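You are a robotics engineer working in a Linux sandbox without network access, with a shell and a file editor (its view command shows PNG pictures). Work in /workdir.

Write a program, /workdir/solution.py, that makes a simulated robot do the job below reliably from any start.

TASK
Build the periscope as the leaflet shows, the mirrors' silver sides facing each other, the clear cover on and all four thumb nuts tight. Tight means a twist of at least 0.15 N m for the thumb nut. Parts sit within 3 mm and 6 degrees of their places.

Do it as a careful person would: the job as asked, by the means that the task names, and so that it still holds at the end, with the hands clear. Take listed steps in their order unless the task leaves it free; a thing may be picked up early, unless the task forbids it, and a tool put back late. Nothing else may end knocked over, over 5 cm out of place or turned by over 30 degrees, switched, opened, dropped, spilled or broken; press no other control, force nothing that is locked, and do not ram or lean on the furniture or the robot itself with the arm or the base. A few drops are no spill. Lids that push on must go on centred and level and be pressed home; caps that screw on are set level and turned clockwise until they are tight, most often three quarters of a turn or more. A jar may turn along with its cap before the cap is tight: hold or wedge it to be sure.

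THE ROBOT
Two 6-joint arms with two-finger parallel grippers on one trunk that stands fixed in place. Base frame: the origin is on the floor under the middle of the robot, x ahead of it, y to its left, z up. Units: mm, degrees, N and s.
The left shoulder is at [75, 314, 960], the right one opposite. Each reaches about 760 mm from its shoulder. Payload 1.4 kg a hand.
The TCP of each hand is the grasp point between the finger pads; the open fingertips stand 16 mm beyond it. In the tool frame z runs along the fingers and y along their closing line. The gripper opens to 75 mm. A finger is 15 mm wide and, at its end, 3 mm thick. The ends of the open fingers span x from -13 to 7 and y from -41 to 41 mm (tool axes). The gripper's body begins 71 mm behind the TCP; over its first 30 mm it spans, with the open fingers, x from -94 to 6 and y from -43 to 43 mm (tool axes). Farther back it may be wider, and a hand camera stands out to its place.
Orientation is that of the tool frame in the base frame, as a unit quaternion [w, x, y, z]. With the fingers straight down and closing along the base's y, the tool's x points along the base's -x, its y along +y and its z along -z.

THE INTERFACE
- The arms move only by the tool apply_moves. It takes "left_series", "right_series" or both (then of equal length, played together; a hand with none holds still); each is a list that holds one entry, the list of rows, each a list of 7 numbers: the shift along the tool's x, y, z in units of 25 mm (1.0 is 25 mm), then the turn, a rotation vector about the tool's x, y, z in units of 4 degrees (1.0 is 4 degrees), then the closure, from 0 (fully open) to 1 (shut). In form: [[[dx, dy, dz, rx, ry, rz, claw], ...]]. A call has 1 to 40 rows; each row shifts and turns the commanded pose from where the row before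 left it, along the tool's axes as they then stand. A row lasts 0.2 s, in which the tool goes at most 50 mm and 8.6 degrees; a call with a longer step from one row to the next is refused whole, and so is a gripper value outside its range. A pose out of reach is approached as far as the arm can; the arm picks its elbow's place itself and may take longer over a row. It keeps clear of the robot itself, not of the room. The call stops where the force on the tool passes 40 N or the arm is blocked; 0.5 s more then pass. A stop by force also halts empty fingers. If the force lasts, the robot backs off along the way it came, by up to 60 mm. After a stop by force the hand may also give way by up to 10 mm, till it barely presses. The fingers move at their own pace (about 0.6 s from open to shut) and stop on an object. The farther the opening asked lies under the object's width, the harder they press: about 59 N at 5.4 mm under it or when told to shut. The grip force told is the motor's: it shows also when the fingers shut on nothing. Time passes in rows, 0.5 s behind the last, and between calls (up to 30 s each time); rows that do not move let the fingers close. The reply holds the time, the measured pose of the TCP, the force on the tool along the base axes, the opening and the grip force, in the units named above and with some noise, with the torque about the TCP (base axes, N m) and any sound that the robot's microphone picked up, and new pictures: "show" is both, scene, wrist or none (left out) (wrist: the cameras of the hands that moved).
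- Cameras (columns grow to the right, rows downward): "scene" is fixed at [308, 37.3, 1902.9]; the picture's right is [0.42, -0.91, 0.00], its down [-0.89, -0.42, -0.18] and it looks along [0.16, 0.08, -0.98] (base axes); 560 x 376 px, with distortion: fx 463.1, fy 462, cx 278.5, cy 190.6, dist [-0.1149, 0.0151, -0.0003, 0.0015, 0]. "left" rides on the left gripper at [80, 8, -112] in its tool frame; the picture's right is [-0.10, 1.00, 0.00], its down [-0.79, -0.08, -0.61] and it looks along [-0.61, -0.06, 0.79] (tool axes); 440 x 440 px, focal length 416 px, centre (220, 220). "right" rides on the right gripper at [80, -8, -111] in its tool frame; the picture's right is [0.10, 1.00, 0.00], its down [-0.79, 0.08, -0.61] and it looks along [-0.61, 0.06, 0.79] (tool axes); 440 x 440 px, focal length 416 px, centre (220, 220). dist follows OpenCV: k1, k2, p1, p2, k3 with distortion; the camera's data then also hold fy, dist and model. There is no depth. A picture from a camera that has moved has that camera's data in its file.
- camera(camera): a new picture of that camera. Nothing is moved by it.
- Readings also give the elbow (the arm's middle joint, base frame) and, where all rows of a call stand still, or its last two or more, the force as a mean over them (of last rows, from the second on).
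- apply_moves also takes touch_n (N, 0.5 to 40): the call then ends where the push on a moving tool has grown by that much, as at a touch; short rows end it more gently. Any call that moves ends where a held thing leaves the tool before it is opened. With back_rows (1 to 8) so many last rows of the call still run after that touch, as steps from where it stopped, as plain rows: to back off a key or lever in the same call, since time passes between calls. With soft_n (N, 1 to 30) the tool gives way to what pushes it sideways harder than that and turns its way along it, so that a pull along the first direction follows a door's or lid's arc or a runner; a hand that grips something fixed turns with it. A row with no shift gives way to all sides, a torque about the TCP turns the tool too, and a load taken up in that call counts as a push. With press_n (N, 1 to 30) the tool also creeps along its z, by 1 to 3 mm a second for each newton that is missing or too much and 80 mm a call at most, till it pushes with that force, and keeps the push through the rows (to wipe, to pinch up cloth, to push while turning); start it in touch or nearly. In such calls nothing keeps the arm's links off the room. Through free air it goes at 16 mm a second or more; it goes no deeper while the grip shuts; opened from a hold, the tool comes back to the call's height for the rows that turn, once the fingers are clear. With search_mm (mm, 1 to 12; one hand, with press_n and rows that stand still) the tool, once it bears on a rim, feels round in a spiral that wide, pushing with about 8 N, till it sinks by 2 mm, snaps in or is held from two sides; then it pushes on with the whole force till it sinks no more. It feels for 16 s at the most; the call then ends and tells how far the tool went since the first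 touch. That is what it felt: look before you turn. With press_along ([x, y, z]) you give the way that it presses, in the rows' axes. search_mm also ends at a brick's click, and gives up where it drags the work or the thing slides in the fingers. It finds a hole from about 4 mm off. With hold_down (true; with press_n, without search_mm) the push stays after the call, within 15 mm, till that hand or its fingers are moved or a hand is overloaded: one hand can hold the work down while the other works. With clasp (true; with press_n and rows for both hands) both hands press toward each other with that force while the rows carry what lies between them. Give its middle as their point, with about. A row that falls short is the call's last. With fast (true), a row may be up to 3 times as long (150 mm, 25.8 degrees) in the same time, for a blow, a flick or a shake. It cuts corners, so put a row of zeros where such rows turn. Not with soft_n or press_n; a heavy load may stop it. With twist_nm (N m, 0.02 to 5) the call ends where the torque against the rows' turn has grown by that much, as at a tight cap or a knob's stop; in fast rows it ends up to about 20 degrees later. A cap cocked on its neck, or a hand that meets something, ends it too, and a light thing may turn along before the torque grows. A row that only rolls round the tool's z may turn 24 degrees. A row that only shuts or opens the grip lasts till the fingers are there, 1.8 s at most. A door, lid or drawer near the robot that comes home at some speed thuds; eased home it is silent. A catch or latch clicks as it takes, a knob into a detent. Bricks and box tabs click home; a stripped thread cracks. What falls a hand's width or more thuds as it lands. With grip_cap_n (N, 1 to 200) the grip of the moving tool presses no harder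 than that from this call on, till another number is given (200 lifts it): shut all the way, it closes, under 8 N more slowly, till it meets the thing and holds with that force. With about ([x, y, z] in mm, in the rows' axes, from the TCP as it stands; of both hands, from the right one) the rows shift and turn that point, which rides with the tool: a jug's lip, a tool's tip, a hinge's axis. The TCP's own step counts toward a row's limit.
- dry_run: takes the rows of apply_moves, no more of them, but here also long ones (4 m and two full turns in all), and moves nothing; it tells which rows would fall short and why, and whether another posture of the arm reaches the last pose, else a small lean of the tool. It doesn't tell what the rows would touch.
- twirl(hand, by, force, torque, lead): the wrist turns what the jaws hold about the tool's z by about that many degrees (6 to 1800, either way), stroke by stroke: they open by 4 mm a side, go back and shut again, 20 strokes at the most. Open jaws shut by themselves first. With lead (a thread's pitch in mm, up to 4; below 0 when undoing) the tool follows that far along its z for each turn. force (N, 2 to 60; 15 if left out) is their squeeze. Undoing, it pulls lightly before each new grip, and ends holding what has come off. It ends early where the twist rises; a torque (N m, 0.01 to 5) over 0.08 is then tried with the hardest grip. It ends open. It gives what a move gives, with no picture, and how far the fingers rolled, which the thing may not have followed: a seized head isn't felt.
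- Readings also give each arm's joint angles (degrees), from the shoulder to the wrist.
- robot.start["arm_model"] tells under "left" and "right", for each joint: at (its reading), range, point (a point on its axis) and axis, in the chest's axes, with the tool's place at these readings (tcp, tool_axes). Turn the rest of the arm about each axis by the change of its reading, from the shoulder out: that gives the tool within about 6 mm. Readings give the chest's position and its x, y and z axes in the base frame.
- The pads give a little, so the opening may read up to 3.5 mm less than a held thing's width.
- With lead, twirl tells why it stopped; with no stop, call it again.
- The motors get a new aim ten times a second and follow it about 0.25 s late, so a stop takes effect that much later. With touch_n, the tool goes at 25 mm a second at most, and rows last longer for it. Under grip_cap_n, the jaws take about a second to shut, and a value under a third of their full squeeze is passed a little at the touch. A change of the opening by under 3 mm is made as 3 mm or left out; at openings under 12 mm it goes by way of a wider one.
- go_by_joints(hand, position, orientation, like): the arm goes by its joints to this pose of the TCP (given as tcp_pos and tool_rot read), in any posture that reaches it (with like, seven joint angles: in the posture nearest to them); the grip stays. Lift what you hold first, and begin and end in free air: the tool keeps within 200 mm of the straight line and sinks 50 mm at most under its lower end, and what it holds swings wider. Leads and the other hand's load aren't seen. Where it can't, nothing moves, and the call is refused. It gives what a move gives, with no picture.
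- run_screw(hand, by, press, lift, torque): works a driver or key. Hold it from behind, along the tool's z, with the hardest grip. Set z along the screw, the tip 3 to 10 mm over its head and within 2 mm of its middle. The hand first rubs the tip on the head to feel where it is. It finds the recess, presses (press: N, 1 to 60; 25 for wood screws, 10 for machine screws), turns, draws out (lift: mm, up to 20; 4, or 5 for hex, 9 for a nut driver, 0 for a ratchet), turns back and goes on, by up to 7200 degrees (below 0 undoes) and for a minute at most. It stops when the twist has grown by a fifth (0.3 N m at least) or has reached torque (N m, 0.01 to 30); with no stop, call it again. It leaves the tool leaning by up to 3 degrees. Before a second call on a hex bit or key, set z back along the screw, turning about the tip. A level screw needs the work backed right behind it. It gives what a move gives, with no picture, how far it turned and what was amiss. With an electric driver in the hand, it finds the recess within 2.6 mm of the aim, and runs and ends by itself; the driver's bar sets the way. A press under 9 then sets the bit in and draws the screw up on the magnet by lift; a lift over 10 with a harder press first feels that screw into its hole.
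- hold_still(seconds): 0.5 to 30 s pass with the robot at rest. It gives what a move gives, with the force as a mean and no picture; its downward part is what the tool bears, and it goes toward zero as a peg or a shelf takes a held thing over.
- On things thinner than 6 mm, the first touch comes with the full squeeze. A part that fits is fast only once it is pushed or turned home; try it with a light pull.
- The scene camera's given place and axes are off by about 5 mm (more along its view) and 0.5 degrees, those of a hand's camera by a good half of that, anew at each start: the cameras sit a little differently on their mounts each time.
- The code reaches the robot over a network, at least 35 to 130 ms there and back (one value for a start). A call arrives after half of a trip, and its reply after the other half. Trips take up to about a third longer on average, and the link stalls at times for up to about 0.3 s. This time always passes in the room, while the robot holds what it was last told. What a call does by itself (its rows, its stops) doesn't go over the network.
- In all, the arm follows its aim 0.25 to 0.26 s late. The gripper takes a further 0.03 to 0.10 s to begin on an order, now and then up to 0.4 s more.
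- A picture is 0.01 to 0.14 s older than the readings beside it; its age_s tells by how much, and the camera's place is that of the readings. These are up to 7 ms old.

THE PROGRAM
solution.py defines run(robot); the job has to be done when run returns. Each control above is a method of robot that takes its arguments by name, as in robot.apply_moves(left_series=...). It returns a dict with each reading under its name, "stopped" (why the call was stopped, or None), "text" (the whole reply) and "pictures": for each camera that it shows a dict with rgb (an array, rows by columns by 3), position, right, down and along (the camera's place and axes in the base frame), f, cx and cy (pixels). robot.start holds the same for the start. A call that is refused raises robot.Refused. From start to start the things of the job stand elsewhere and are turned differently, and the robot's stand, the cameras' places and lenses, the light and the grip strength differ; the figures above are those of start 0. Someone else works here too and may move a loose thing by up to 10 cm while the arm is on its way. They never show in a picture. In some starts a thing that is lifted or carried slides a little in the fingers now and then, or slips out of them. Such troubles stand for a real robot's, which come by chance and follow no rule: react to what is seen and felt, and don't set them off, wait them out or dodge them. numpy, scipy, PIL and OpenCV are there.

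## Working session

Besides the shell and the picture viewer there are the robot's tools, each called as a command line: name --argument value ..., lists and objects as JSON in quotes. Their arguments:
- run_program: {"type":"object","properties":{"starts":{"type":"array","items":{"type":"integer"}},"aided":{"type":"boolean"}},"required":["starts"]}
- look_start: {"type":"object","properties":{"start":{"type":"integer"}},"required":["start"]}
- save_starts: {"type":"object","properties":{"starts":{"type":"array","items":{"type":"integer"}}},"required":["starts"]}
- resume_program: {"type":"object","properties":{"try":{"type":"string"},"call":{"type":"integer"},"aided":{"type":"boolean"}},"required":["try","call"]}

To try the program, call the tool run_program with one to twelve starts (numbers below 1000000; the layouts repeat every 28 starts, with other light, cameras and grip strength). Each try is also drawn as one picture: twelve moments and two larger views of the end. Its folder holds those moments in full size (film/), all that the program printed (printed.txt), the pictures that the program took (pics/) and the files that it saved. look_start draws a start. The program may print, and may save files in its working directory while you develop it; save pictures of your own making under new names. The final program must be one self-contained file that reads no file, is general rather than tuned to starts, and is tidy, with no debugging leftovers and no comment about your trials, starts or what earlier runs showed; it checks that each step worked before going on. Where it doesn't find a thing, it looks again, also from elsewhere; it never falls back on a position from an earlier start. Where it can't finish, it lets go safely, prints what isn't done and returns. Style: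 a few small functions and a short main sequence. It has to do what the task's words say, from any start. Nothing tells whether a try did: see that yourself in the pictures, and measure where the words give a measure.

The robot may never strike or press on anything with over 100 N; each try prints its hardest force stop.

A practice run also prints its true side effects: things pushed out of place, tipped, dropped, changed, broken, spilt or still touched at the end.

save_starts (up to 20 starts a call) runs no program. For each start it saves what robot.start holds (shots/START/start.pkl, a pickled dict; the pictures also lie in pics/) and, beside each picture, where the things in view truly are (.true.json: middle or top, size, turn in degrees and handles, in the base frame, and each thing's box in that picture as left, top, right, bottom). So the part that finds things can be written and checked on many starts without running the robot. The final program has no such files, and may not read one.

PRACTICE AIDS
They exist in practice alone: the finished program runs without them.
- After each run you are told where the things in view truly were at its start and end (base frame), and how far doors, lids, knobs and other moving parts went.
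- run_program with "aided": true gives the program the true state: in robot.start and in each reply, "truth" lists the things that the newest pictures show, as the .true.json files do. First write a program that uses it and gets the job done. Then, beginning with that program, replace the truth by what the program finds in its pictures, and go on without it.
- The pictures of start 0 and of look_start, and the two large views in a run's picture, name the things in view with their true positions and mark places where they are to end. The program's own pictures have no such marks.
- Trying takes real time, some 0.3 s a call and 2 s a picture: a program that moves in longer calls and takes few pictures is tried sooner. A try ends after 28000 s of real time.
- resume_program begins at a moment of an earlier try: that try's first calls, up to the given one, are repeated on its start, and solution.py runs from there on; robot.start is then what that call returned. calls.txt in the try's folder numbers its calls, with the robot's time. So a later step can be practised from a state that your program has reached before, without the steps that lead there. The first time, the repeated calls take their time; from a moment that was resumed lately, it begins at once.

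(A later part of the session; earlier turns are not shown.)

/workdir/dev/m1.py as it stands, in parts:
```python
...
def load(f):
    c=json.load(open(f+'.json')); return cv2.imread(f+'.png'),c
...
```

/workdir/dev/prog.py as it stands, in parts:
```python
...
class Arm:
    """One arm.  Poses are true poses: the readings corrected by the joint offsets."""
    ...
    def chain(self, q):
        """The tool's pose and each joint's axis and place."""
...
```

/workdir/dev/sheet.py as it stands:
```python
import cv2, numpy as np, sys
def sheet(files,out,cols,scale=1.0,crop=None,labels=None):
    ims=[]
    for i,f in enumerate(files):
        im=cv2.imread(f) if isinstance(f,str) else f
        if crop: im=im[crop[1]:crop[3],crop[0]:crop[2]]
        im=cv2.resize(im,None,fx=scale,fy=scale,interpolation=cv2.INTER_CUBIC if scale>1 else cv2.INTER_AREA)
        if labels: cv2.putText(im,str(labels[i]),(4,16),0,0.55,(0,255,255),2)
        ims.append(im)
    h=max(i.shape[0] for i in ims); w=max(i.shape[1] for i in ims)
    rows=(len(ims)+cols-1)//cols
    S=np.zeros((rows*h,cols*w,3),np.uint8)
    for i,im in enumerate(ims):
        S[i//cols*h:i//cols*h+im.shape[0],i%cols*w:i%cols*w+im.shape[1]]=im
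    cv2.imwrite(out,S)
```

```bash
cd /workdir && ls runs/006_start12 runs/006_start12/film && cat runs/006_start12/dbg.txt | head -200
```

```text
runs/006_start12:
calls.txt
calls2.txt
dbg.txt
film
film.png
log.pkl
o0004_board.jpg
o0004_rack.jpg
o0007_board.jpg
o0007_rack.jpg
o0010_board.jpg
o0010_rack.jpg
o0013_board.jpg
o0013_rack.jpg
o0016_rack.jpg
o0025_board.jpg
o0030_board.jpg
o0036_board.jpg
o0039_rack.jpg
o0049_board.jpg
o0059_board.jpg
o0067_board.jpg
o0070_rack.jpg
o0080_board.jpg
o0090_board.jpg
o0103_board.jpg
o0106_rack.jpg
o0115_board.jpg
o0125_board.jpg
o0136_board.jpg
o0139_rack.jpg
o0149_board.jpg
o0159_board.jpg
o0169_board.jpg
o0173_rack.jpg
o0182_board.jpg
o0191_board.jpg
o0202_board.jpg
pics
printed.txt
solution.py

runs/006_start12/film:
00_0s.png
01_21s.png
02_40s.png
03_58s.png
04_74s.png
05_96s.png
06_113s.png
07_133s.png
08_158s.png
09_188s.png
10_232s.png
11_270s.png
[4] mount True [106, 118] [-3.08 -1.89 -1.6  -0.01  0.01 -0.02]
[4] measure l board True [195, 199] [469.3   11.52 -74.7 ] d [469.3   11.52 -74.7 ] local [-0.03  0.06 -0.12  0.01  0.01 -0.  ]
[4] measure l rack True [345, 438] [458.85 328.27  -3.23] d [458.85 328.27  -3.23] local [-0.19 -0.08 -0.07 -0.02  0.05  0.  ]
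[7] measure l board True [419, 464] [492.5   17.96 -71.97] d [20.91  6.55  2.74] local [ 0.04 -0.66  0.51 -0.17 -0.   -0.02]
[7] measure l rack True [76, 79] [462.96 332.96  -0.42] d [-1.58 -0.98  0.07] local [ 0.13 -0.63 -0.4  -0.1  -0.04  0.02]
[10] measure l board True [392, 418] [490.79  18.23 -71.91] d [0.07 0.39 0.07] local [-0.07  0.06  0.29 -0.1   0.08  0.1 ]
[10] measure l rack True [163, 183] [462.85 333.09  -0.4 ] d [-0.1   0.02  0.01] local [-0.78  0.27 -0.3   0.01  0.11  0.07]
[11]   ! apply_moves {} None ['left hand out of reach, approached as far as the arm can: row 6 (row 6: joint 4 at its end (1 is at the shoulder); short by 16.0 mm and 4.0 degrees)']
[13] measure l board True [433, 486] [490.79  18.36 -71.93] d [-0.    0.26  0.01] local [-0.72 -1.47  0.35 -0.17  0.06 -0.12]
[13] measure l rack True [116, 117] [462.54 333.4   -0.4 ] d [-0.2  -0.33 -0.06] local [-0.27 -1.36 -0.53 -0.18  0.05 -0.03]
[13] offsets [ 0.16  0.13 -2.09 -1.88 -0.53  2.95]
[13] == end wall 0 -22.84256514241855 3 180 180 -20
[13] == end wall 1 8.0 3 180 0 0
[16] measure l rack True [202, 212] [460.21 332.22  -0.49] d [-2.33 -1.18 -0.09] local [-1.23 -0.01 -1.1  -0.02  0.17  0.04]
[19] pick err [-0.64  0.12 -1.1   0.06  0.19  0.14]
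[20] grip 7.0 [ 0.15  0.04 -1.08 -0.02  0.11 -0.19] [ 0.14  0.71  1.11  0.19 -0.06 -0.14]
[25] measure l board True [239, 245] [486.8   16.72 -72.32] d [-0.88 -0.52 -0.22] local [-0.72 -0.96  0.07 -0.11  0.08 -0.09]
[28] settled 2 [ 0.09  0.18  0.99 -0.11  0.12 -0.21]
[30] measure l board True [195, 205] [486.75  16.63 -72.37] d [-0.05 -0.09 -0.05] local [ 0.03 -0.6   0.37 -0.13 -0.05  0.06]
[30] seen err [  0.41   0.24 -12.73  -0.19   0.26  -0.05]
[30] settled 0 [  0.41   0.24 -12.73  -0.19   0.26  -0.05]
[31] down [-0.62  0.13  6.95  0.1   0.3   0.04] [-3.5  1.1  1.4]
[32] end [-0.28 -0.3  -0.25  0.1   0.29  0.04] [-0.6  0.   1.6]
[36] measure l board True [270, 282] [486.59  17.06 -72.36] d [-0.16  0.43  0.01] local [ 0.07 -0.17  0.45 -0.1  -0.05 -0.  ]
[36] == long wall 2 6.0 1 180 0 20
[39] measure l rack True [222, 234] [459.55 331.96  -0.78] d [-1.2  -0.53 -0.12] local [-1.14  0.14 -1.02  0.06  0.29 -0.01]
[43] pick err [-2.18 -0.63 -2.61 -0.01  0.32 -0.21]
[44] grip 7.2 [-0.8  -0.33 -2.67 -0.1  -0.07 -0.15] [-0.68  2.29  2.63  0.32  0.01  0.21]
[49] measure l board True [242, 264] [486.15  16.63 -72.28] d [0.24 0.04 0.17] local [ 0.09 -0.57  0.23 -0.17  0.01  0.21]
[57] settled 7 [ 1.82 -0.93  1.07  0.2   0.05 -0.24]
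[59] measure l board True [191, 227] [486.77  16.82 -72.17] d [0.62 0.19 0.1 ] local [ 0.51 -0.4   1.09 -0.26 -0.02  0.15]
[59] seen err [ -2.95  -1.39 -11.33   0.21   0.17  -0.24]
[61] settled 2 [ -4.31  -0.24 -11.59   0.07  -0.11   0.11]
[62] down [-0.2  -0.32  7.78 -0.01 -0.06 -0.04] [-0.4  0.1  2.8]
[63] end [-0.65 -0.14 -0.98 -0.02 -0.07 -0.04] [-0.8 -0.7  3. ]
[67] measure l board True [275, 300] [487.18  16.72 -72.35] d [ 0.41 -0.11 -0.18] local [-0.18 -0.53  1.22 -0.22  0.08 -0.01]
[67] == long wall 3 0.04562794052878871 0 0 0 20
[70] measure l rack True [144, 152] [460.12 334.18  -0.71] d [0.13 1.3  0.03] local [-0.08  1.03  0.03  0.13  0.07 -0.1 ]
[74] pick err [-1.01 -0.13 -1.34  0.24  0.13 -0.01]
[75] grip 7.0 [-0.32  0.69 -0.63  0.16  0.06 -0.03] [ 0.05 -1.06  1.33 -0.14  0.24  0.01]
[80] measure l board True [164, 188] [487.21  15.87 -72.25] d [ 0.06 -0.66  0.06] local [-0.14 -1.25  0.67 -0.25  0.06 -0.01]
[88] settled 7 [-0.6  -0.54 -1.26  0.07  0.17  0.18]
[90] measure l board True [156, 181] [487.16  15.58 -72.24] d [-0.05 -0.29  0.01] local [-0.45 -1.06  0.81 -0.11  0.08 -0.04]
[90] seen err [ -5.31   0.02 -14.26   0.08   0.05   0.14]
[97] settled 7 [ -3.06   0.83 -11.29  -0.27   0.08  -0.39]
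[98] down [ 1.17 -0.22  7.41 -0.33 -0.33  0.3 ] [-3.   1.8  5.2]
[99] end [ 1.26 -0.62  5.03 -0.4  -0.42  0.32] [ 0.3 -0.6 16.7]
[103] measure l board True [222, 257] [487.67  15.84 -72.02] d [0.51 0.26 0.22] local [ 0.22 -0.4   1.11 -0.2  -0.08  0.01]
[103] == pane 4 -19.35004405870461 5 180 180 -10
[103] == pane 5 8.0 5 180 0 0
[106] measure l rack True [208, 217] [460.67 333.48  -0.61] d [ 0.6  -1.13  0.07] local [ 0.06 -0.73 -0.14 -0.13  0.11 -0.05]
[109] pick err [-0.2   0.12 -0.31 -0.13 -0.1   0.17]
[110] grip 7.2 [-0.1   0.02 -0.31 -0.13 -0.1   0.  ] [ 0.06  0.14  0.3  -0.1   0.13 -0.17]
[115] measure l board True [207, 234] [488.17  16.45 -72.08] d [ 0.64  0.62 -0.11] local [-0.02  0.25  1.04 -0.12  0.15 -0.01]
[123] settled 7 [-0.33 -0.02 -1.27  0.09  0.17  0.03]
[125] measure l board True [93, 124] [488.17  16.38 -72.07] d [ 0.   -0.08  0.01] local [-0.23 -0.45  0.68 -0.18  0.02 -0.04]
[125] seen err [  0.31   0.48 -15.71   0.18   0.27  -0.01]
[130] settled 5 [  0.39  -0.1  -11.85   0.12   0.17   0.08]
[131] down [-0.28  0.38  6.48  0.06  0.07 -0.09] [-1.8  0.7  0.8]
[132] end [-0.14  0.75  0.08  0.05  0.06  0.01] [ 1.  -0.6  6.6]
[136] measure l board True [248, 284] [488.02  16.24 -72.26] d [-0.15 -0.13 -0.19] local [-0.16 -0.39  1.45 -0.15  0.04 -0.02]
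[136] == mirror 6 5.0 7 180 0 30
[139] measure l rack True [65, 66] [461.1  333.82  -0.73] d [ 0.14 -0.09 -0.17] local [-0.11 -0.12 -0.31 -0.01  0.07 -0.04]
[143] pick err [-0.69 -0.3  -0.18 -0.08  0.17 -0.2 ]
[144] grip 7.0 [-0.08  0.45 -0.7  -0.16 -0.37 -0.06] [-0.34  0.77  0.18  0.17  0.08  0.2 ]
[149] measure l board True [110, 145] [488.62  17.16 -71.94] d [0.54 0.92 0.32] local [ 0.13  0.85 -0.2   0.01  0.04  0.13]
[157] settled 7 [-0.41  0.46  0.12  0.06 -0.07  0.07]
[159] measure l board True [99, 156] [488.72  17.1  -71.96] d [ 0.1  -0.05 -0.02] local [-0.03 -0.26  0.67 -0.01  0.06 -0.04]
[159] seen err [ -6.82   1.83 -11.35  -0.07  -0.08  -0.08]
[162] settled 3 [ -6.08   0.33 -11.07  -0.02   0.04   0.02]
[163] down [-0.1  -0.08  8.83  0.04  0.02 -0.01] [-3.3  4.   2.4]
[164]   ! apply_moves {'press_n': 8, 'search_mm': 4, 'press_along': [0.4999083622125602, 0.00023059338676087432, 0.866078273723943]} None ['the left tool went since the first touch: [-0.9, -0.4, -2.8]']
[164] search [-0.34  2.81  3.74 -3.3  -4.26 -0.07] [-5.6  2.4 11.6]
[165] end [-0.24  2.71  3.06 -3.4  -4.23 -0.1 ] [-4.   1.5 15.3]
[169] measure l board True [165, 219] [488.25  15.81 -71.95] d [-0.47 -1.29  0.01] local [-0.12 -0.12  0.7   0.04  0.02  0.01]
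[169] == mirror 7 7.0 6 180 0 10
[173] measure l rack True [227, 232] [460.63 334.25  -0.57] d [-0.56  0.4   0.11] local [-0.82  0.48 -0.96  0.11  0.25  0.02]
[176] pick err [-0.2  -0.1  -0.83 -0.01  0.17 -0.2 ]
[177] grip 7.0 [ 0.58  0.3  -0.69 -0.02 -0.13 -0.02] [-0.11  0.28  0.83  0.17  0.01  0.2 ]
[182] measure l board True [184, 333] [488.95  16.85 -72.06] d [ 0.73  1.18 -0.1 ] local [ 0.63  1.22 -0.17  0.04  0.12  0.18]
[189] settled 6 [ 0.51  0.15  0.28 -0.26  0.07 -0.07]
[191] measure l board False [24, 251] [488.95  16.85 -72.06] d [0. 0. 0.] local 
[191] seen err [ -1.9    0.15 -13.51  -0.26   0.07  -0.07]
[195] settled 4 [ -1.94  -0.02 -11.97  -0.11   0.16   0.14]
[196] down [-0.12  0.43  9.04  0.26 -0.05 -0.11] [ 3.1 -2.1  8.5]
[197]   ! apply_moves {'press_n': 8, 'search_mm': 4, 'press_along': [0.17048092615371369, -0.004231803813873966, 0.9853518892528967]} stopped in row 5 (left hand): it sank and bears again, or is held from two sides; the commanded pose is now the measured one ['the left tool went since the first touch: [-2.0, -2.7, -9.7]', 'stopped in row 5 (left hand): it sank and bears again, or is held from two sides; the commanded pose is now the measured one']
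[197] search [-2.7  -3.84  0.21  1.36 -0.22  0.01] [-1.4 -0.2  2.2]
[198] end [-2.89 -3.74 -0.27  1.25 -0.19 -0.01] [0.9 0.  5.1]
[202] measure l board True [217, 350] [489.29  17.59 -71.92] d [0.33 0.73 0.14] local [-0.08 -0.2   0.54 -0.14  0.06  0.02]
```

View /workdir/runs/006_start12/film.png

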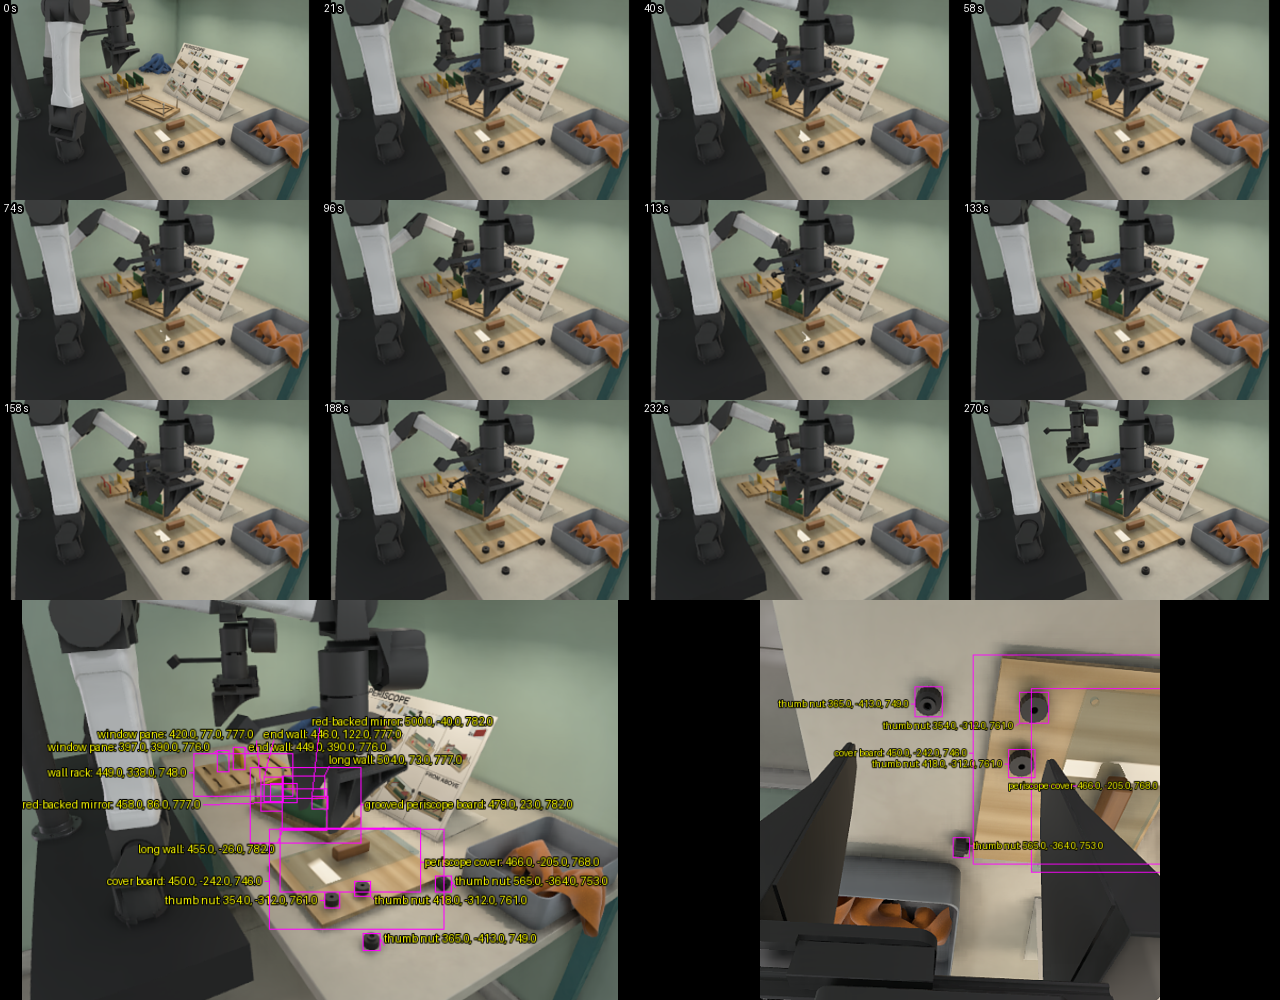

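```bash
cd /workdir && python -c "
import sys;sys.path.insert(0,'dev')
from sheet import *
import glob
f=sorted(glob.glob('runs/006_start12/o0*.jpg'))[8:]
sheet([x for x in f if int(x.split('/o')[1][:4]) in (25,30,49,59,80,90,115,125,149,159,182,191)],'v/a.png',4)
"; sed -n 50,100p runs/006_start12/calls2.txt | cut -c1-200
```

```text
76 98.5 apply_moves l {} [551.3, 335.7, 885.6] F [7.2, 0.3, 0.9] M [0.03, -0.03, 0.01] op 7.0 53.0  
77 107.1 apply_moves l {} [458.8, -17.4, 883.1] F [-4.2, 3.5, -1.6] M [-0.02, -0.07, 0.01] op 7.0 53.0  
78 108.0 apply_moves l {} [458.0, -18.0, 865.1] F [-1.8, 0.1, 0.5] M [-0.02, 0.0, 0.01] op 7.0 53.1  
81 110.6 apply_moves l {} [458.1, -20.4, 816.2] F [-0.7, 1.5, 1.4] M [0.01, 0.01, 0.0] op 7.0 53.3  
82 111.3 apply_moves l {} [458.3, -20.0, 813.5] F [2.9, -2.4, 5.0] M [0.3, 0.17, 0.0] op 7.0 52.6  
83 112.1 apply_moves l {} [458.4, -20.1, 813.8] F [2.2, -1.9, 3.2] M [0.18, 0.08, 0.04] op 7.0 53.1  
84 113.0 apply_moves l {} [460.0, -22.8, 813.9] F [-4.9, 4.7, 0.3] M [-0.02, -0.06, -0.02] op 7.0 53.4  
85 113.7 apply_moves l {} [459.0, -21.7, 813.3] F [3.4, -4.1, 1.6] M [0.15, 0.07, 0.01] op 7.0 52.7  
86 114.5 apply_moves l {} [459.0, -21.6, 813.4] F [4.6, -3.4, 0.5] M [0.12, 0.04, 0.03] op 7.0 53.6  
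87 115.3 apply_moves l {} [459.2, -21.4, 813.6] F [3.4, -3.1, -1.9] M [-0.01, -0.01, 0.09] op 7.0 52.4  
88 116.0 apply_moves l {} [458.5, -21.6, 815.9] F [-4.6, 3.0, -0.8] M [-0.06, 0.0, -0.01] op 7.0 52.5  
91 118.0 apply_moves l {} [457.8, -20.9, 814.4] F [0.0, 0.3, 0.5] M [0.03, -0.01, -0.02] op 7.0 53.2  
92 118.8 apply_moves l {} [457.2, -20.8, 813.6] F [4.5, -4.6, 5.0] M [0.3, 0.23, -0.01] op 7.0 52.9  
93 119.5 apply_moves l {} [457.1, -20.6, 813.1] F [-2.2, 2.1, 3.2] M [0.2, 0.11, -0.05] op 7.0 52.9  
94 120.3 apply_moves l {} [457.4, -20.6, 812.9] F [-3.6, 3.2, 3.0] M [0.2, 0.12, -0.02] op 7.0 53.0  
95 121.0 apply_moves l {} [458.3, -21.4, 812.1] F [2.8, -1.7, 4.4] M [0.36, 0.17, -0.02] op 7.0 53.3  
96 121.8 apply_moves l {} [458.2, -21.7, 811.9] F [3.1, -2.6, 4.6] M [0.32, 0.18, 0.03] op 7.0 52.7  
97 122.6 apply_moves l {} [458.9, -20.4, 812.3] F [3.4, -2.5, 4.1] M [0.34, 0.19, 0.04] op 7.0 53.4  
98 123.8 apply_moves l {} [459.6, -21.9, 808.0] F [-3.0, 1.8, 5.2] M [0.43, 0.16, 0.05] op 7.0 53.0  
99 124.9 apply_moves l {} [459.7, -22.3, 805.6] F [0.3, -0.6, 16.7] M [0.29, 0.13, 0.02] op 7.0 53.0  
100 125.9 apply_moves l {'grip_cap_n': 200} [459.8, -22.2, 796.3] F [-3.5, 1.6, 1.5] M [0.05, 0.03, 0.01] op 15.0 0.1  
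101 127.9 apply_moves l {} [458.8, -20.6, 882.6] F [-0.1, -0.6, -2.3] M [0.01, -0.03, 0.0] op 15.0 0.0  
104 132.3 apply_moves l {} [398.3, 292.0, 884.1] F [3.0, -0.8, 0.0] M [-0.05, 0.02, 0.06] op 34.1 0.0  
107 135.4 apply_moves l {} [397.0, 290.7, 800.0] F [0.1, -0.1, 1.5] M [-0.04, -0.02, 0.04] op 34.1 0.0  
108 136.2 apply_moves l {} [397.8, 291.4, 799.7] F [0.6, 0.7, 0.5] M [0.0, 0.05, 0.03] op 34.1 0.1  
109 137.0 apply_moves l {} [398.7, 291.4, 800.0] F [-2.7, 1.0, 0.7] M [0.01, 0.01, 0.05] op 34.1 0.1  
110 138.1 apply_moves l {'grip_cap_n': 200} [398.8, 291.3, 800.0] F [1.2, -0.9, 0.5] M [0.04, 0.03, 0.05] op 7.2 53.2  
111 139.9 apply_moves l {} [398.5, 291.5, 882.6] F [0.5, 0.9, -2.7] M [0.01, -0.06, 0.0] op 7.2 53.0  
112 142.1 apply_moves l {} [422.8, 84.5, 887.0] F [-5.5, 3.5, -1.5] M [-0.03, 0.02, -0.07] op 7.2 53.2  
113 142.8 apply_moves l {} [422.6, 83.8, 868.5] F [0.8, -1.6, 0.6] M [0.02, 0.03, -0.01] op 7.0 53.1  
116 145.4 apply_moves l {} [423.0, 86.0, 818.1] F [-4.1, 1.6, -0.2] M [0.01, -0.01, 0.0] op 7.0 53.1  
117 146.2 apply_moves l {} [423.4, 85.5, 816.2] F [-3.1, 3.6, 0.4] M [-0.02, 0.04, -0.02] op 7.0 53.6  
118 146.9 apply_moves l {} [424.5, 85.4, 817.6] F [-2.8, 2.0, -0.1] M [0.0, -0.01, -0.02] op 7.0 53.0  
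119 147.7 apply_moves l {} [423.2, 85.9, 816.4] F [3.3, -2.5, -1.1] M [-0.01, 0.03, 0.05] op 7.0 53.2  
120 148.5 apply_moves l {} [423.3, 85.6, 816.8] F [-1.2, 0.0, -1.2] M [0.01, -0.01, 0.03] op 7.0 52.8  
121 149.2 apply_moves l {} [424.6, 85.6, 818.3] F [-2.4, 1.1, -0.2] M [0.01, -0.06, -0.01] op 7.0 53.2  
122 150.1 apply_moves l {} [424.3, 85.4, 820.0] F [-3.3, 2.6, -0.5] M [0.01, -0.04, 0.01] op 7.0 52.6  
123 150.9 apply_moves l {} [424.1, 85.2, 819.1] F [-0.4, 0.5, 1.5] M [0.06, 0.02, -0.01] op 7.0 53.5  
126 152.8 apply_moves l {} [422.6, 85.7, 815.1] F [0.4, 0.1, 1.3] M [0.0, 0.01, 0.01] op 7.0 53.1  
127 153.6 apply_moves l {} [423.1, 85.2, 813.2] F [-3.7, 2.5, -0.6] M [0.01, -0.02, 0.03] op 7.0 53.1  
128 154.4 apply_moves l {} [423.7, 84.7, 813.8] F [-0.3, 0.7, -1.0] M [-0.02, 0.0, 0.01] op 7.0 53.1  
129 155.1 apply_moves l {} [424.3, 84.3, 817.6] F [-4.2, 2.3, 0.2] M [0.01, 0.01, -0.01] op 7.0 53.3  
130 155.9 apply_moves l {} [423.4, 85.2, 815.1] F [3.4, -2.6, -0.7] M [0.02, 0.03, 0.01] op 7.0 52.8  
131 157.1 apply_moves l {} [423.3, 85.2, 809.7] F [-1.8, 0.7, 0.8] M [0.0, 0.01, 0.02] op 7.0 53.2  
132 158.2 apply_moves l {} [423.4, 85.6, 803.3] F [1.0, -0.6, 6.6] M [-0.32, -0.1, 0.0] op 7.0 52.9  
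133 159.2 apply_moves l {'grip_cap_n': 200} [422.5, 85.8, 800.4] F [1.2, -0.6, 0.7] M [-0.01, 0.03, 0.01] op 15.0 0.0  
134 161.2 apply_moves l {} [423.8, 85.4, 885.7] F [1.8, -0.7, -1.3] M [0.0, 0.01, -0.05] op 15.0 0.0  
137 165.5 apply_moves l {} [346.0, 287.9, 882.6] F [3.2, 1.5, 0.6] M [0.05, 0.04, 0.01] op 34.1 0.0  
140 168.7 apply_moves l {} [343.3, 288.0, 798.5] F [-0.3, -0.7, 2.2] M [0.05, 0.04, 0.01] op 34.1 0.1  
141 169.4 apply_moves l {} [344.0, 287.9, 798.0] F [-1.8, -0.8, 1.3] M [0.03, 0.02, -0.03] op 34.1 0.1  
142 170.2 apply_moves l {} [344.7, 287.3, 798.9] F [2.8, 1.5, -2.4] M [0.05, 0.01, -0.02] op 34.1 0.1  
```

View /workdir/v/a.png

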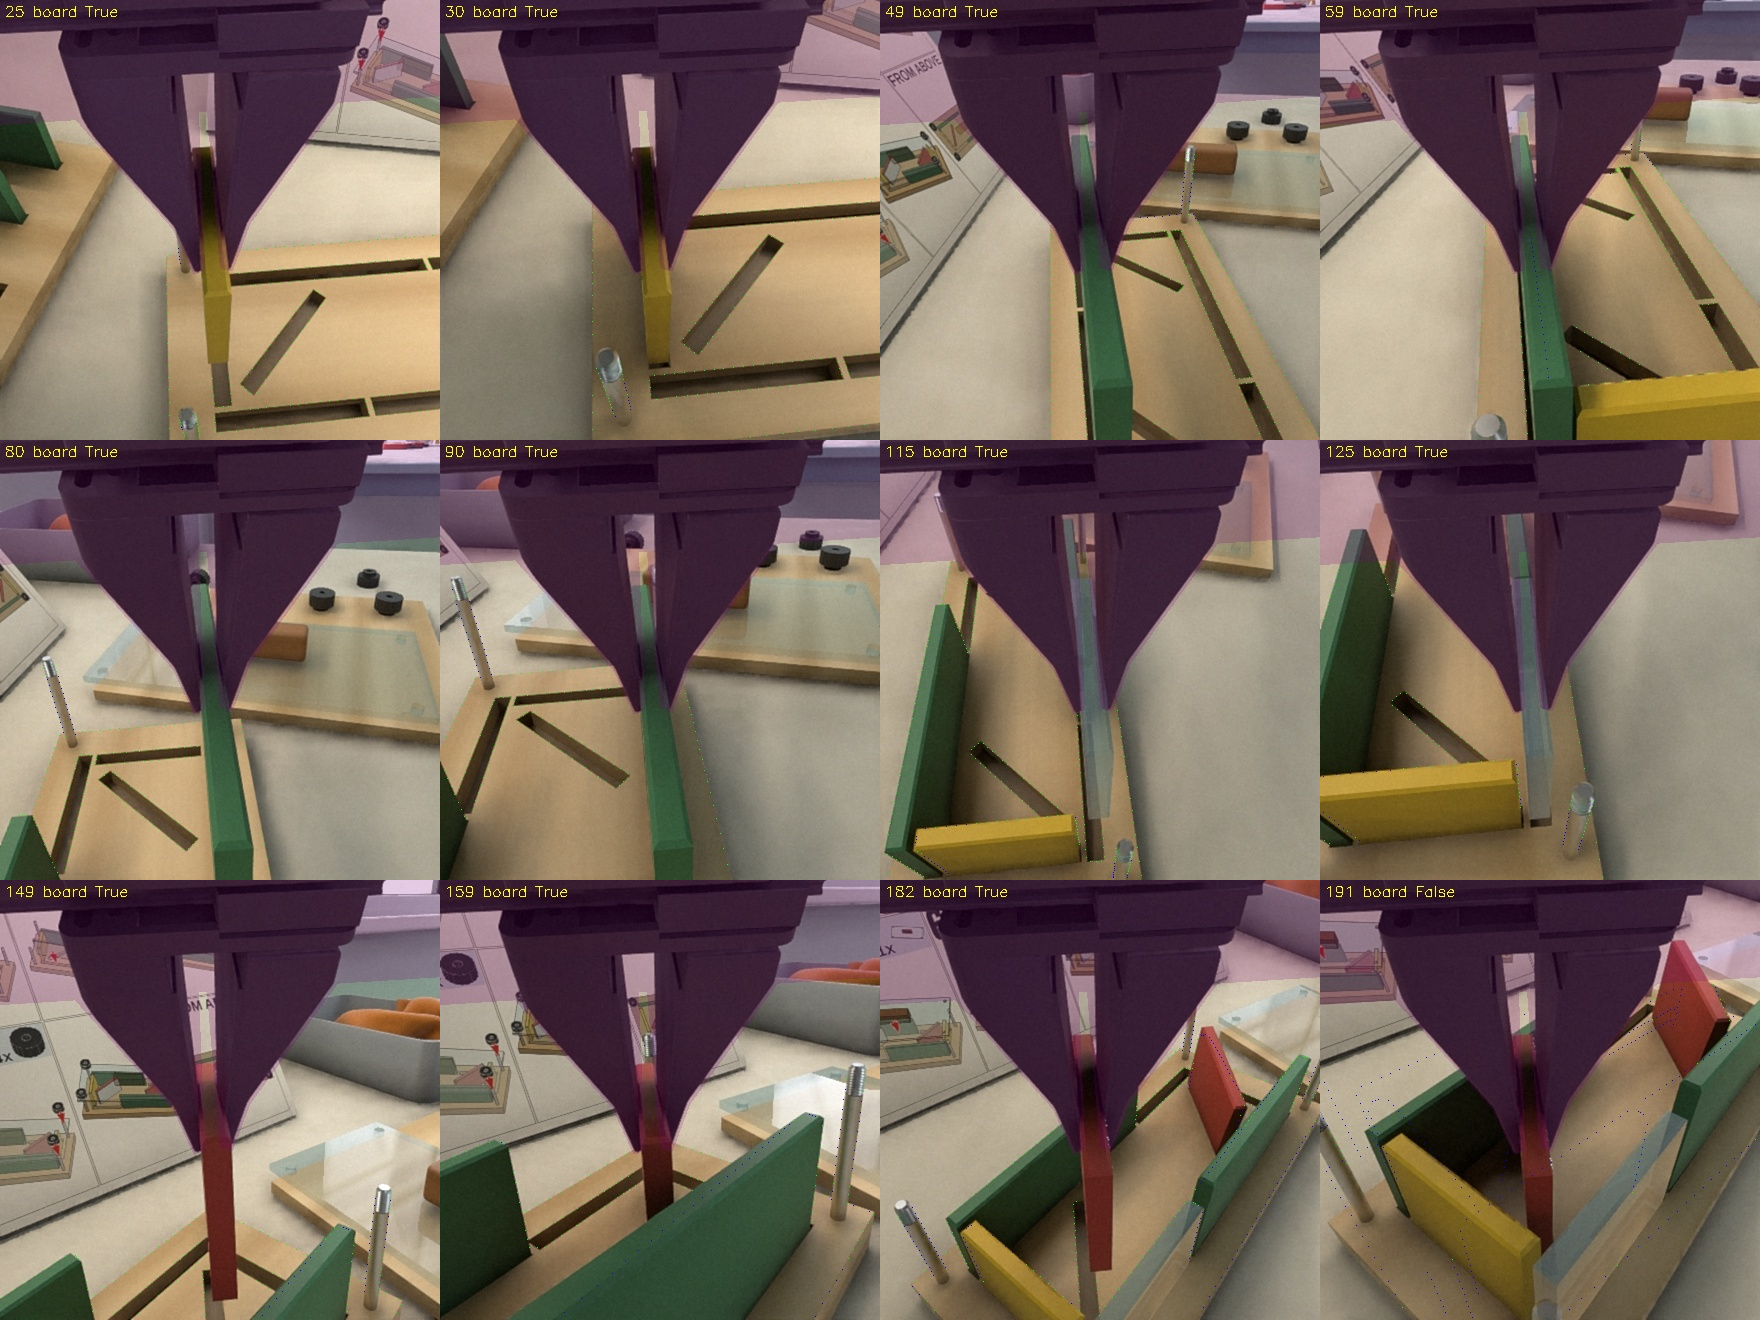

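```bash
cd /workdir && cat > dev/r1.py <<'E'
import json,glob,numpy as np
for s in range(28):
    things={}
    for f in glob.glob(f'shots/{s}/pics/*.true.json'):
        d=json.load(open(f))
        d=d if isinstance(d,list) else d.get('things',d)
        for t in d:
            p=t.get('middle') or t.get('top')
            things[(t['name'],tuple(np.round(p)))]=t
    if s==0:
        for t in things.values(): print(t)
    g=lambda n:[(tuple(int(x) for x in k[1]),t.get('turn')) for k,t in things.items() if n in k[0]]
    print(s,'rack',g('rack'),'board',g('grooved'),'cb',g('cover board'),'cover',g('periscope cover'))
E
python dev/r1.py | cut -c1-330
```

```text
AttributeError: 'NoneType' object has no attribute 'rint'

The above exception was the direct cause of the following exception:

Traceback (most recent call last):
  File "/workdir/dev/r1.py", line 9, in <module>
    things[(t['name'],tuple(np.round(p)))]=t
                            ~~~~~~~~^^^
TypeError: loop of ufunc does not support argument 0 of type NoneType which has no callable rint method
```

```bash
cd /workdir && python -c "
import json;d=json.load(open('shots/0/pics/000_scene.true.json'));print(json.dumps(d)[:2500])"
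```

```text
{"time_s": 0.0, "things": [{"name": "grooved periscope board", "centre": [558.0, 157.0, 782.0], "size": [262.0, 120.0, 83.0], "yaw": -163.0, "tilt": 0, "foot_top_z": [740.0, 823.0], "box": [240, 111, 301, 222]}, {"name": "long wall", "centre": [653.0, 388.0, 776.0], "size": [137.0, 8.0, 58.0], "yaw": -90.0, "tilt": 0, "foot_top_z": [747.0, 805.0], "box": [180, 80, 232, 111]}, {"name": "long wall", "centre": [601.0, 388.0, 776.0], "size": [137.0, 8.0, 58.0], "yaw": -90.0, "tilt": 0, "foot_top_z": [747.0, 805.0], "box": [171, 98, 223, 129]}, {"name": "end wall", "centre": [549.0, 440.0, 776.0], "size": [63.0, 8.0, 58.0], "yaw": -90.0, "tilt": 0, "foot_top_z": [747.0, 805.0], "box": [156, 113, 184, 132]}, {"name": "end wall", "centre": [549.0, 336.0, 776.0], "size": [63.0, 8.0, 58.0], "yaw": -90.0, "tilt": 0, "foot_top_z": [747.0, 805.0], "box": [193, 130, 220, 148]}, {"name": "window pane", "centre": [497.0, 440.0, 776.0], "size": [75.0, 8.0, 58.0], "yaw": -90.0, "tilt": 0, "foot_top_z": [747.0, 805.0], "box": [144, 130, 177, 150]}, {"name": "window pane", "centre": [497.0, 336.0, 776.0], "size": [75.0, 8.0, 58.0], "yaw": -90.0, "tilt": 0, "foot_top_z": [747.0, 805.0], "box": [181, 147, 212, 166]}, {"name": "red-backed mirror", "centre": [445.0, 440.0, 776.0], "size": [70.0, 8.0, 58.0], "yaw": -90.0, "tilt": 0, "foot_top_z": [747.0, 805.0], "box": [135, 148, 166, 168]}, {"name": "red-backed mirror", "centre": [445.0, 336.0, 776.0], "size": [70.0, 8.0, 58.0], "yaw": -90.0, "tilt": 0, "foot_top_z": [747.0, 805.0], "box": [172, 166, 202, 185]}, {"name": "periscope cover", "centre": [550.0, -156.0, 768.0], "size": [262.0, 120.0, 32.0], "yaw": 0.0, "tilt": 0, "foot_top_z": [752.0, 784.0], "box": [341, 165, 424, 280]}, {"name": "thumb nut", "centre": [575.0, -285.0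, 761.0], "size": [26.0, 26.0, 18.0], "yaw": -111.0, "tilt": 0, "foot_top_z": [752.0, 770.0], "box": [429, 228, 441, 239]}, {"name": "thumb nut", "centre": [743.0, -276.0, 749.0], "size": [26.0, 26.0, 18.0], "yaw": -9.0, "tilt": 180, "foot_top_z": [740.0, 758.0], "box": [446, 169, 458, 180]}, {"name": "thumb nut", "centre": [496.0, -309.0, 751.0], "size": [26.0, 26.0, 18.0], "yaw": 102.0, "tilt": 26, "foot_top_z": [736.0, 767.0], "box": [425, 262, 436, 273]}, {"name": "thumb nut", "centre": [646.0, -262.0, 761.0], "size": [26.0, 26.0, 18.0], "yaw": -90.0, "tilt": 0, "foot_top_z": [752.0, 770.0], "box": [431, 199, 442, 210]}, {"name": "wall rack", "centre": [549.0, 388.0, 748.0], "size": [210.0, 260.0, 17
```

```bash
cd /workdir && cat > dev/lay.py <<'E'
import json,glob,numpy as np
def layout(s):
    things={}
    for f in glob.glob(f'/workdir/shots/{s}/pics/*.true.json'):
        for t in json.load(open(f))['things']:
            things[(t['name'],tuple(t['centre']))]=t
    return list(things.values())
def get(L,n): return [t for t in L if n in t['name']]
if __name__=='__main__':
  for s in range(28):
    L=layout(s)
    g=lambda n:' '.join('(%d,%d|%d%s)'%(*t['centre'][:2],t['yaw'],' t%d'%t['tilt'] if t['tilt'] else '') for t in get(L,n))
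    print(s,'R',g('rack'),'B',g('grooved'),'cb',g('cover board'),'C',g('periscope cover'),'N',g('nut'))
E
python dev/lay.py
```

```text
0 R (549,388|-90) B (558,157|-163) cb (550,-192|-90) C (550,-156|0) N (575,-285|-111) (743,-276|-9 t180) (496,-309|102 t26) (646,-262|-90)
1 R (499,338|-90) B (552,76|-56) cb (500,-242|-90) C (500,-206|0) N (482,-382|-111 t180) (395,-380|0 t90) (531,-394|-143 t180) (610,-366|2 t90)
2 R (499,338|-90) B (597,52|-93) cb (503,-251|-91) C (503,-215|-1) N (373,-318|112) (446,-348|88) (629,-402|-119 t180) (578,-398|-42 t180)
3 R (399,188|-90) B (503,-124|89) cb (400,-392|-90) C (400,-356|0) N (321,-475|-157) (376,-521|6 t90) (432,-462|-90) (496,-462|-90)
4 R (399,188|-90) B (504,-125|89) cb (400,-392|-90) C (321,-280|73 t5) N (352,-491|42) (402,-491|38) (455,-471|88) (496,-462|-90)
5 R (552,287|-90) B (554,-14|-73) cb (550,-292|-90) C (550,-256|0) N (395,-367|144) (511,-344|98)
6 R (499,238|-90) B (537,-39|74) cb (489,-354|-85) C (486,-318|5) N (585,-441|77) (452,-452|-14) (506,-435|-161) (653,-419|88 t90)
7 R (449,288|-90) B (503,10|96) cb (425,-277|-84) C (421,-241|6) N (428,-395|-129) (418,-346|-143) (360,-357|-173) (323,-414|8 t90)
8 R (549,288|-90) B (537,22|-97) cb (550,-292|-90) C (550,-256|0) N (404,-364|102 t53) (491,-411|42 t42) (543,-349|-132) (609,-376|-108)
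9 R (549,288|-90) B (590,11|-118) cb (576,-271|-88) C (574,-235|2) N (420,-397|116 t90) (617,-410|-72 t180) (526,-435|28 t180) (675,-353|20)
10 R (547,289|-90) B (582,-55|4) cb (551,-302|-93) C (513,-233|-5) N (458,-384|-60) (520,-394|163) (566,-350|-9) (402,-340|-61 t49)
11 R (549,388|-90) B (539,110|-34) cb (550,-192|-90) C (550,-156|0) N (640,-291|-6) (488,-254|11) (472,-311|170) (574,-309|-110 t52)
12 R (449,338|-90) B (479,23|-72) cb (450,-242|-90) C (466,-205|0) N (354,-312|-90) (418,-312|-90) (565,-364|-6 t90) (365,-413|-77 t180)
13 R (499,338|-90) B (522,39|104) cb (497,-242|-88) C (496,-206|2) N (443,-408|-179 t180) (536,-308|-86) (552,-359|-11) (601,-335|125)
14 R (549,288|-90) B (583,-65|-180) cb (550,-292|-90) C (589,-261|-3) N (471,-358|-109) (413,-411|-13) (535,-411|-122) (628,-411|-80)
15 R (499,338|-90) B (511,49|102) cb (490,-246|-86) C (443,-205|15) N (565,-331|-104) (508,-384|20 t90) (507,-313|-90) (462,-352|-5)
16 R (549,288|-90) B (578,37|-167) cb (546,-300|-84) C (488,-277|-175) N (567,-378|98) (516,-392|93) (396,-429|96 t90) (637,-359|144)
17 R (499,338|-90) B (489,76|-33) cb (518,-220|-97) C (523,-184|-7) N (383,-270|-157) (521,-320|-35) (433,-330|29) (626,-326|-98)
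18 R (499,338|-90) B (492,107|158) cb (494,-250|-88) C (517,-183|-24) N (339,-320|93 t90) (564,-381|-177 t90) (432,-350|-34) (504,-366|-110 t51)
19 R (549,288|-90) B (580,3|44) cb (550,-292|-90) C (550,-256|0) N (635,-354|1) (509,-368|127) (562,-422|3 t90) (635,-415|179 t90)
20 R (499,338|-90) B (501,59|-80) cb (500,-242|-90) C (500,-206|0) N (375,-330|-35) (433,-340|-18) (583,-321|26) (493,-359|69 t50)
21 R (449,238|-90) B (550,-65|84) cb (450,-342|-90) C (348,-249|-105) N (472,-461|84) (347,-438|-46) (560,-470|166) (526,-417|-177)
22 R (549,288|-90) B (597,35|28) cb (550,-292|-90) C (559,-223|16) N (526,-350|133) (408,-428|117 t90) (598,-363|-52) (682,-379|-57)
23 R (499,338|-90) B (494,48|105) cb (500,-242|-90) C (500,-206|0) N (373,-361|131) (438,-332|153) (500,-366|3 t90) (577,-304|46)
24 R (499,338|-90) B (521,37|131) cb (506,-243|-90) C (506,-207|0) N (374,-324|-112) (620,-388|-150 t180) (452,-324|-180) (548,-359|69 t51)
25 R (499,338|-90) B (492,59|-63) cb (500,-242|-90) C (500,-206|0) N (582,-324|105) (517,-343|162) (469,-359|-84 t42) (655,-319|-127 t90)
26 R (549,238|-90) B (563,-25|53) cb (523,-343|-82) C (496,-265|1) N (414,-424|-146) (517,-442|-176) (560,-382|89) (622,-454|7 t90)
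27 R (549,288|-90) B (600,67|9) cb (549,-294|-89) C (548,-258|1) N (403,-354|-80 t51) (500,-383|-171) (581,-364|-89) (679,-365|-115)
```

```bash
cd /workdir && python -c "
import pickle,numpy as np
np.set_printoptions(precision=3,suppress=True,linewidth=200)
for s in (0,5):
  st=pickle.load(open(f'shots/{s}/start.pkl','rb'))
  for side in ('left','right'):
    m=st['arm_model'][side]
    for k,v in m.items(): print(side,k,v)
  print(st['chest position'],st['chest axes'])
"; python - <<'E'
import sys,pickle;sys.path.insert(0,'/workdir/dev')
from prog import *
np.set_printoptions(precision=2,suppress=True,linewidth=200)
class R: pass
r=R();r.start=pickle.load(open('/workdir/shots/0/start.pkl','rb'))
for side in('left','right'):
  a=Arm(r,side,np.zeros(12))
  for q in ([0,0,0,0,90,0],[0,0,90,90,90,0]):
    T,ax,pt=a.chain(np.array(q,float));print(T,ax,pt,sep='\n')
E
```

```text
left at [-43.36, 4.06, 0.0, 100.41, 75.24, 90.36, -43.07]
left range [[-148.0, 173.0], [-88.0, 118.0], [0.0, 0.0], [2.0, 175.0], [-88.0, 88.0], [2.0, 178.0], [-118.0, 118.0]]
left point [[60.0, 300.0, -40.9], [74.6, 313.7, 0.0], [74.6, 313.7, 0.0], [88.1, 326.5, 263.3], [271.5, 499.7, 260.2], [300.5, 527.1, 186.4], [271.8, 500.3, 150.9]]
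left axis [[0.0, 0.0, -1.0], [-0.6865, 0.7271, 0.0], [0.0, 0.0, 0.0], [-0.6865, 0.7271, 0.0], [-0.6865, 0.7271, 0.0], [0.7271, 0.6865, 0.0051], [0.0006, -0.0081, 1.0]]
left slides [False, False, False, False, False, False, False]
left tcp [227.7, 501.1, 19.9]
left tool_axes [[-1.0, -0.005, 0.0006], [-0.005, 1.0, 0.0081], [-0.0006, 0.0081, -1.0]]
right at [-23.69, 5.43, 0.0, 99.26, 75.03, 90.39, -23.37]
right range [[-148.0, 173.0], [-88.0, 118.0], [0.0, 0.0], [2.0, 175.0], [-88.0, 88.0], [2.0, 178.0], [-118.0, 118.0]]
right point [[60.0, -300.0, -40.9], [78.3, -308.0, 0.0], [78.3, -308.0, 0.0], [101.2, -318.1, 262.8], [332.2, -419.4, 258.7], [368.6, -435.4, 184.9], [332.5, -419.9, 149.4]]
right axis [[0.0, 0.0, 1.0], [0.4018, 0.9157, 0.0], [0.0, 0.0, 0.0], [0.4018, 0.9157, 0.0], [0.4018, 0.9157, 0.0], [-0.9157, 0.4018, -0.005], [0.0018, -0.0083, -1.0]]
right slides [False, False, False, False, False, False, False]
right tcp [288.8, -420.7, 18.4]
right tool_axes [[-1.0, 0.0056, -0.0018], [0.0056, 1.0, -0.0083], [0.0018, -0.0083, -1.0]]
[-0.1, 0.2, 960.2] [[1.0, 0.0, 0.0], [0.0, 1.0, 0.0], [0.0, 0.0, 1.0]]
left at [-31.68, 4.85, 0.0, 99.64, 75.46, 90.4, -31.4]
left range [[-148.0, 173.0], [-88.0, 118.0], [0.0, 0.0], [2.0, 175.0], [-88.0, 88.0], [2.0, 178.0], [-118.0, 118.0]]
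left point [[60.0, 300.0, -40.9], [77.0, 310.5, 0.0], [77.0, 310.5, 0.0], [96.0, 322.2, 263.1], [310.7, 454.7, 259.9], [344.3, 475.5, 185.9], [310.6, 455.0, 150.6]]
left axis [[0.0, 0.0, -1.0], [-0.5252, 0.851, 0.0], [0.0, 0.0, 0.0], [-0.5252, 0.851, 0.0], [-0.5252, 0.851, 0.0], [0.851, 0.5252, 0.0009], [0.0029, -0.0064, 1.0]]
left slides [False, False, False, False, False, False, False]
left tcp [266.2, 455.6, 19.7]
left tool_axes [[-1.0, -0.0048, 0.0029], [-0.0048, 1.0, 0.0064], [-0.0029, 0.0064, -1.0]]
right at [30.23, 14.94, 0.0, 80.52, 84.28, 90.17, 30.09]
right range [[-148.0, 173.0], [-88.0, 118.0], [0.0, 0.0], [2.0, 175.0], [-88.0, 88.0], [2.0, 178.0], [-118.0, 118.0]]
right point [[60.0, -300.0, -40.9], [77.3, -289.9, 0.0], [77.3, -289.9, 0.0], [136.1, -255.6, 255.1], [351.7, -130.0, 291.5], [386.2, -109.9, 217.7], [352.2, -129.8, 182.2]]
right axis [[0.0, 0.0, 1.0], [-0.5035, 0.864, 0.0], [0.0, 0.0, 0.0], [-0.5035, 0.864, 0.0], [-0.5035, 0.864, 0.0], [-0.864, -0.5035, -0.0045], [0.0054, -0.0003, -1.0]]
right slides [False, False, False, False, False, False, False]
right tcp [308.9, -130.0, 50.9]
right tool_axes [[-1.0, -0.0026, -0.0054], [-0.0025, 1.0, -0.0003], [0.0054, -0.0003, -1.0]]
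[-0.2, 0.0, 960.0] [[1.0, -0.0004, 0.0], [0.0004, 1.0, 0.0], [0.0, 0.0, 1.0]]
[[   1.      0.     -0.     63.84]
 [  -0.      1.      0.    299.98]
 [   0.     -0.      1.   1709.52]
 [   0.      0.      0.      1.  ]]
[[ 0.  0. -1.]
 [ 0.  1.  0.]
 [ 0.  1. -0.]
 [ 0.  1.  0.]
 [-1.  0. -0.]
 [ 0. -0. -1.]]
[[  60.    300.    919.3 ]
 [  80.02  299.94  960.2 ]
 [  79.94  299.98 1224.16]
 [  19.91  300.01 1469.19]
 [ -19.62  300.03 1543.19]
 [  19.83  300.02 1578.49]]
[[  -1.      0.      0.    281.03]
 [   0.      1.      0.    299.96]
 [  -0.      0.     -1.   1043.85]
 [   0.      0.      0.      1.  ]]
[[ 0.  0. -1.]
 [ 0.  1.  0.]
 [ 0.  1. -0.]
 [ 0.  1. -0.]
 [ 1. -0.  0.]
 [-0. -0.  1.]]
[[  60.    300.    919.3 ]
 [  80.02  299.94  960.2 ]
 [  79.94  299.98 1224.16]
 [ 324.97  299.98 1284.19]
 [ 364.49  299.99 1210.19]
 [ 325.04  299.99 1174.88]]
[[   1.      0.     -0.     64.  ]
 [  -0.      1.     -0.   -300.03]
 [   0.      0.      1.   1709.45]
 [   0.      0.      0.      1.  ]]
[[ 0.  0.  1.]
 [ 0.  1.  0.]
 [ 0.  1.  0.]
 [ 0.  1.  0.]
 [ 1. -0.  0.]
 [-0. -0.  1.]]
[[  60.   -300.    919.3 ]
 [  79.97 -299.97  960.2 ]
 [  80.02 -300.02 1224.19]
 [  20.02 -299.96 1469.22]
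 [ -19.38 -299.99 1543.21]
 [  20.08 -300.06 1578.52]]
[[  -1.     -0.      0.    281.07]
 [  -0.      1.     -0.   -300.04]
 [  -0.     -0.     -1.   1043.96]
 [   0.      0.      0.      1.  ]]
[[ 0.  0.  1.]
 [ 0.  1.  0.]
 [ 0.  1.  0.]
 [ 0.  1. -0.]
 [-1.  0. -0.]
 [ 0. -0. -1.]]
[[  60.   -300.    919.3 ]
 [  79.97 -299.97  960.2 ]
 [  80.02 -300.02 1224.19]
 [ 325.05 -299.97 1284.19]
 [ 364.45 -300.   1210.19]
 [ 324.99 -300.07 1174.88]]
```

```bash
cd /workdir && python -c "
import sys;sys.path.insert(0,'dev')
from sheet import *
f=[f'shots/{s}/pics/000_{c}.png' for s in (0,4,5,9,14,21,22,26) for c in ('left','right')]
sheet([cv2.imread(x)[::-1,::-1] for x in f],'v/a.png',6,0.68,labels=[x[6:9]+x[-9:-4] for x in f])
"
```

```text
(no output)
```

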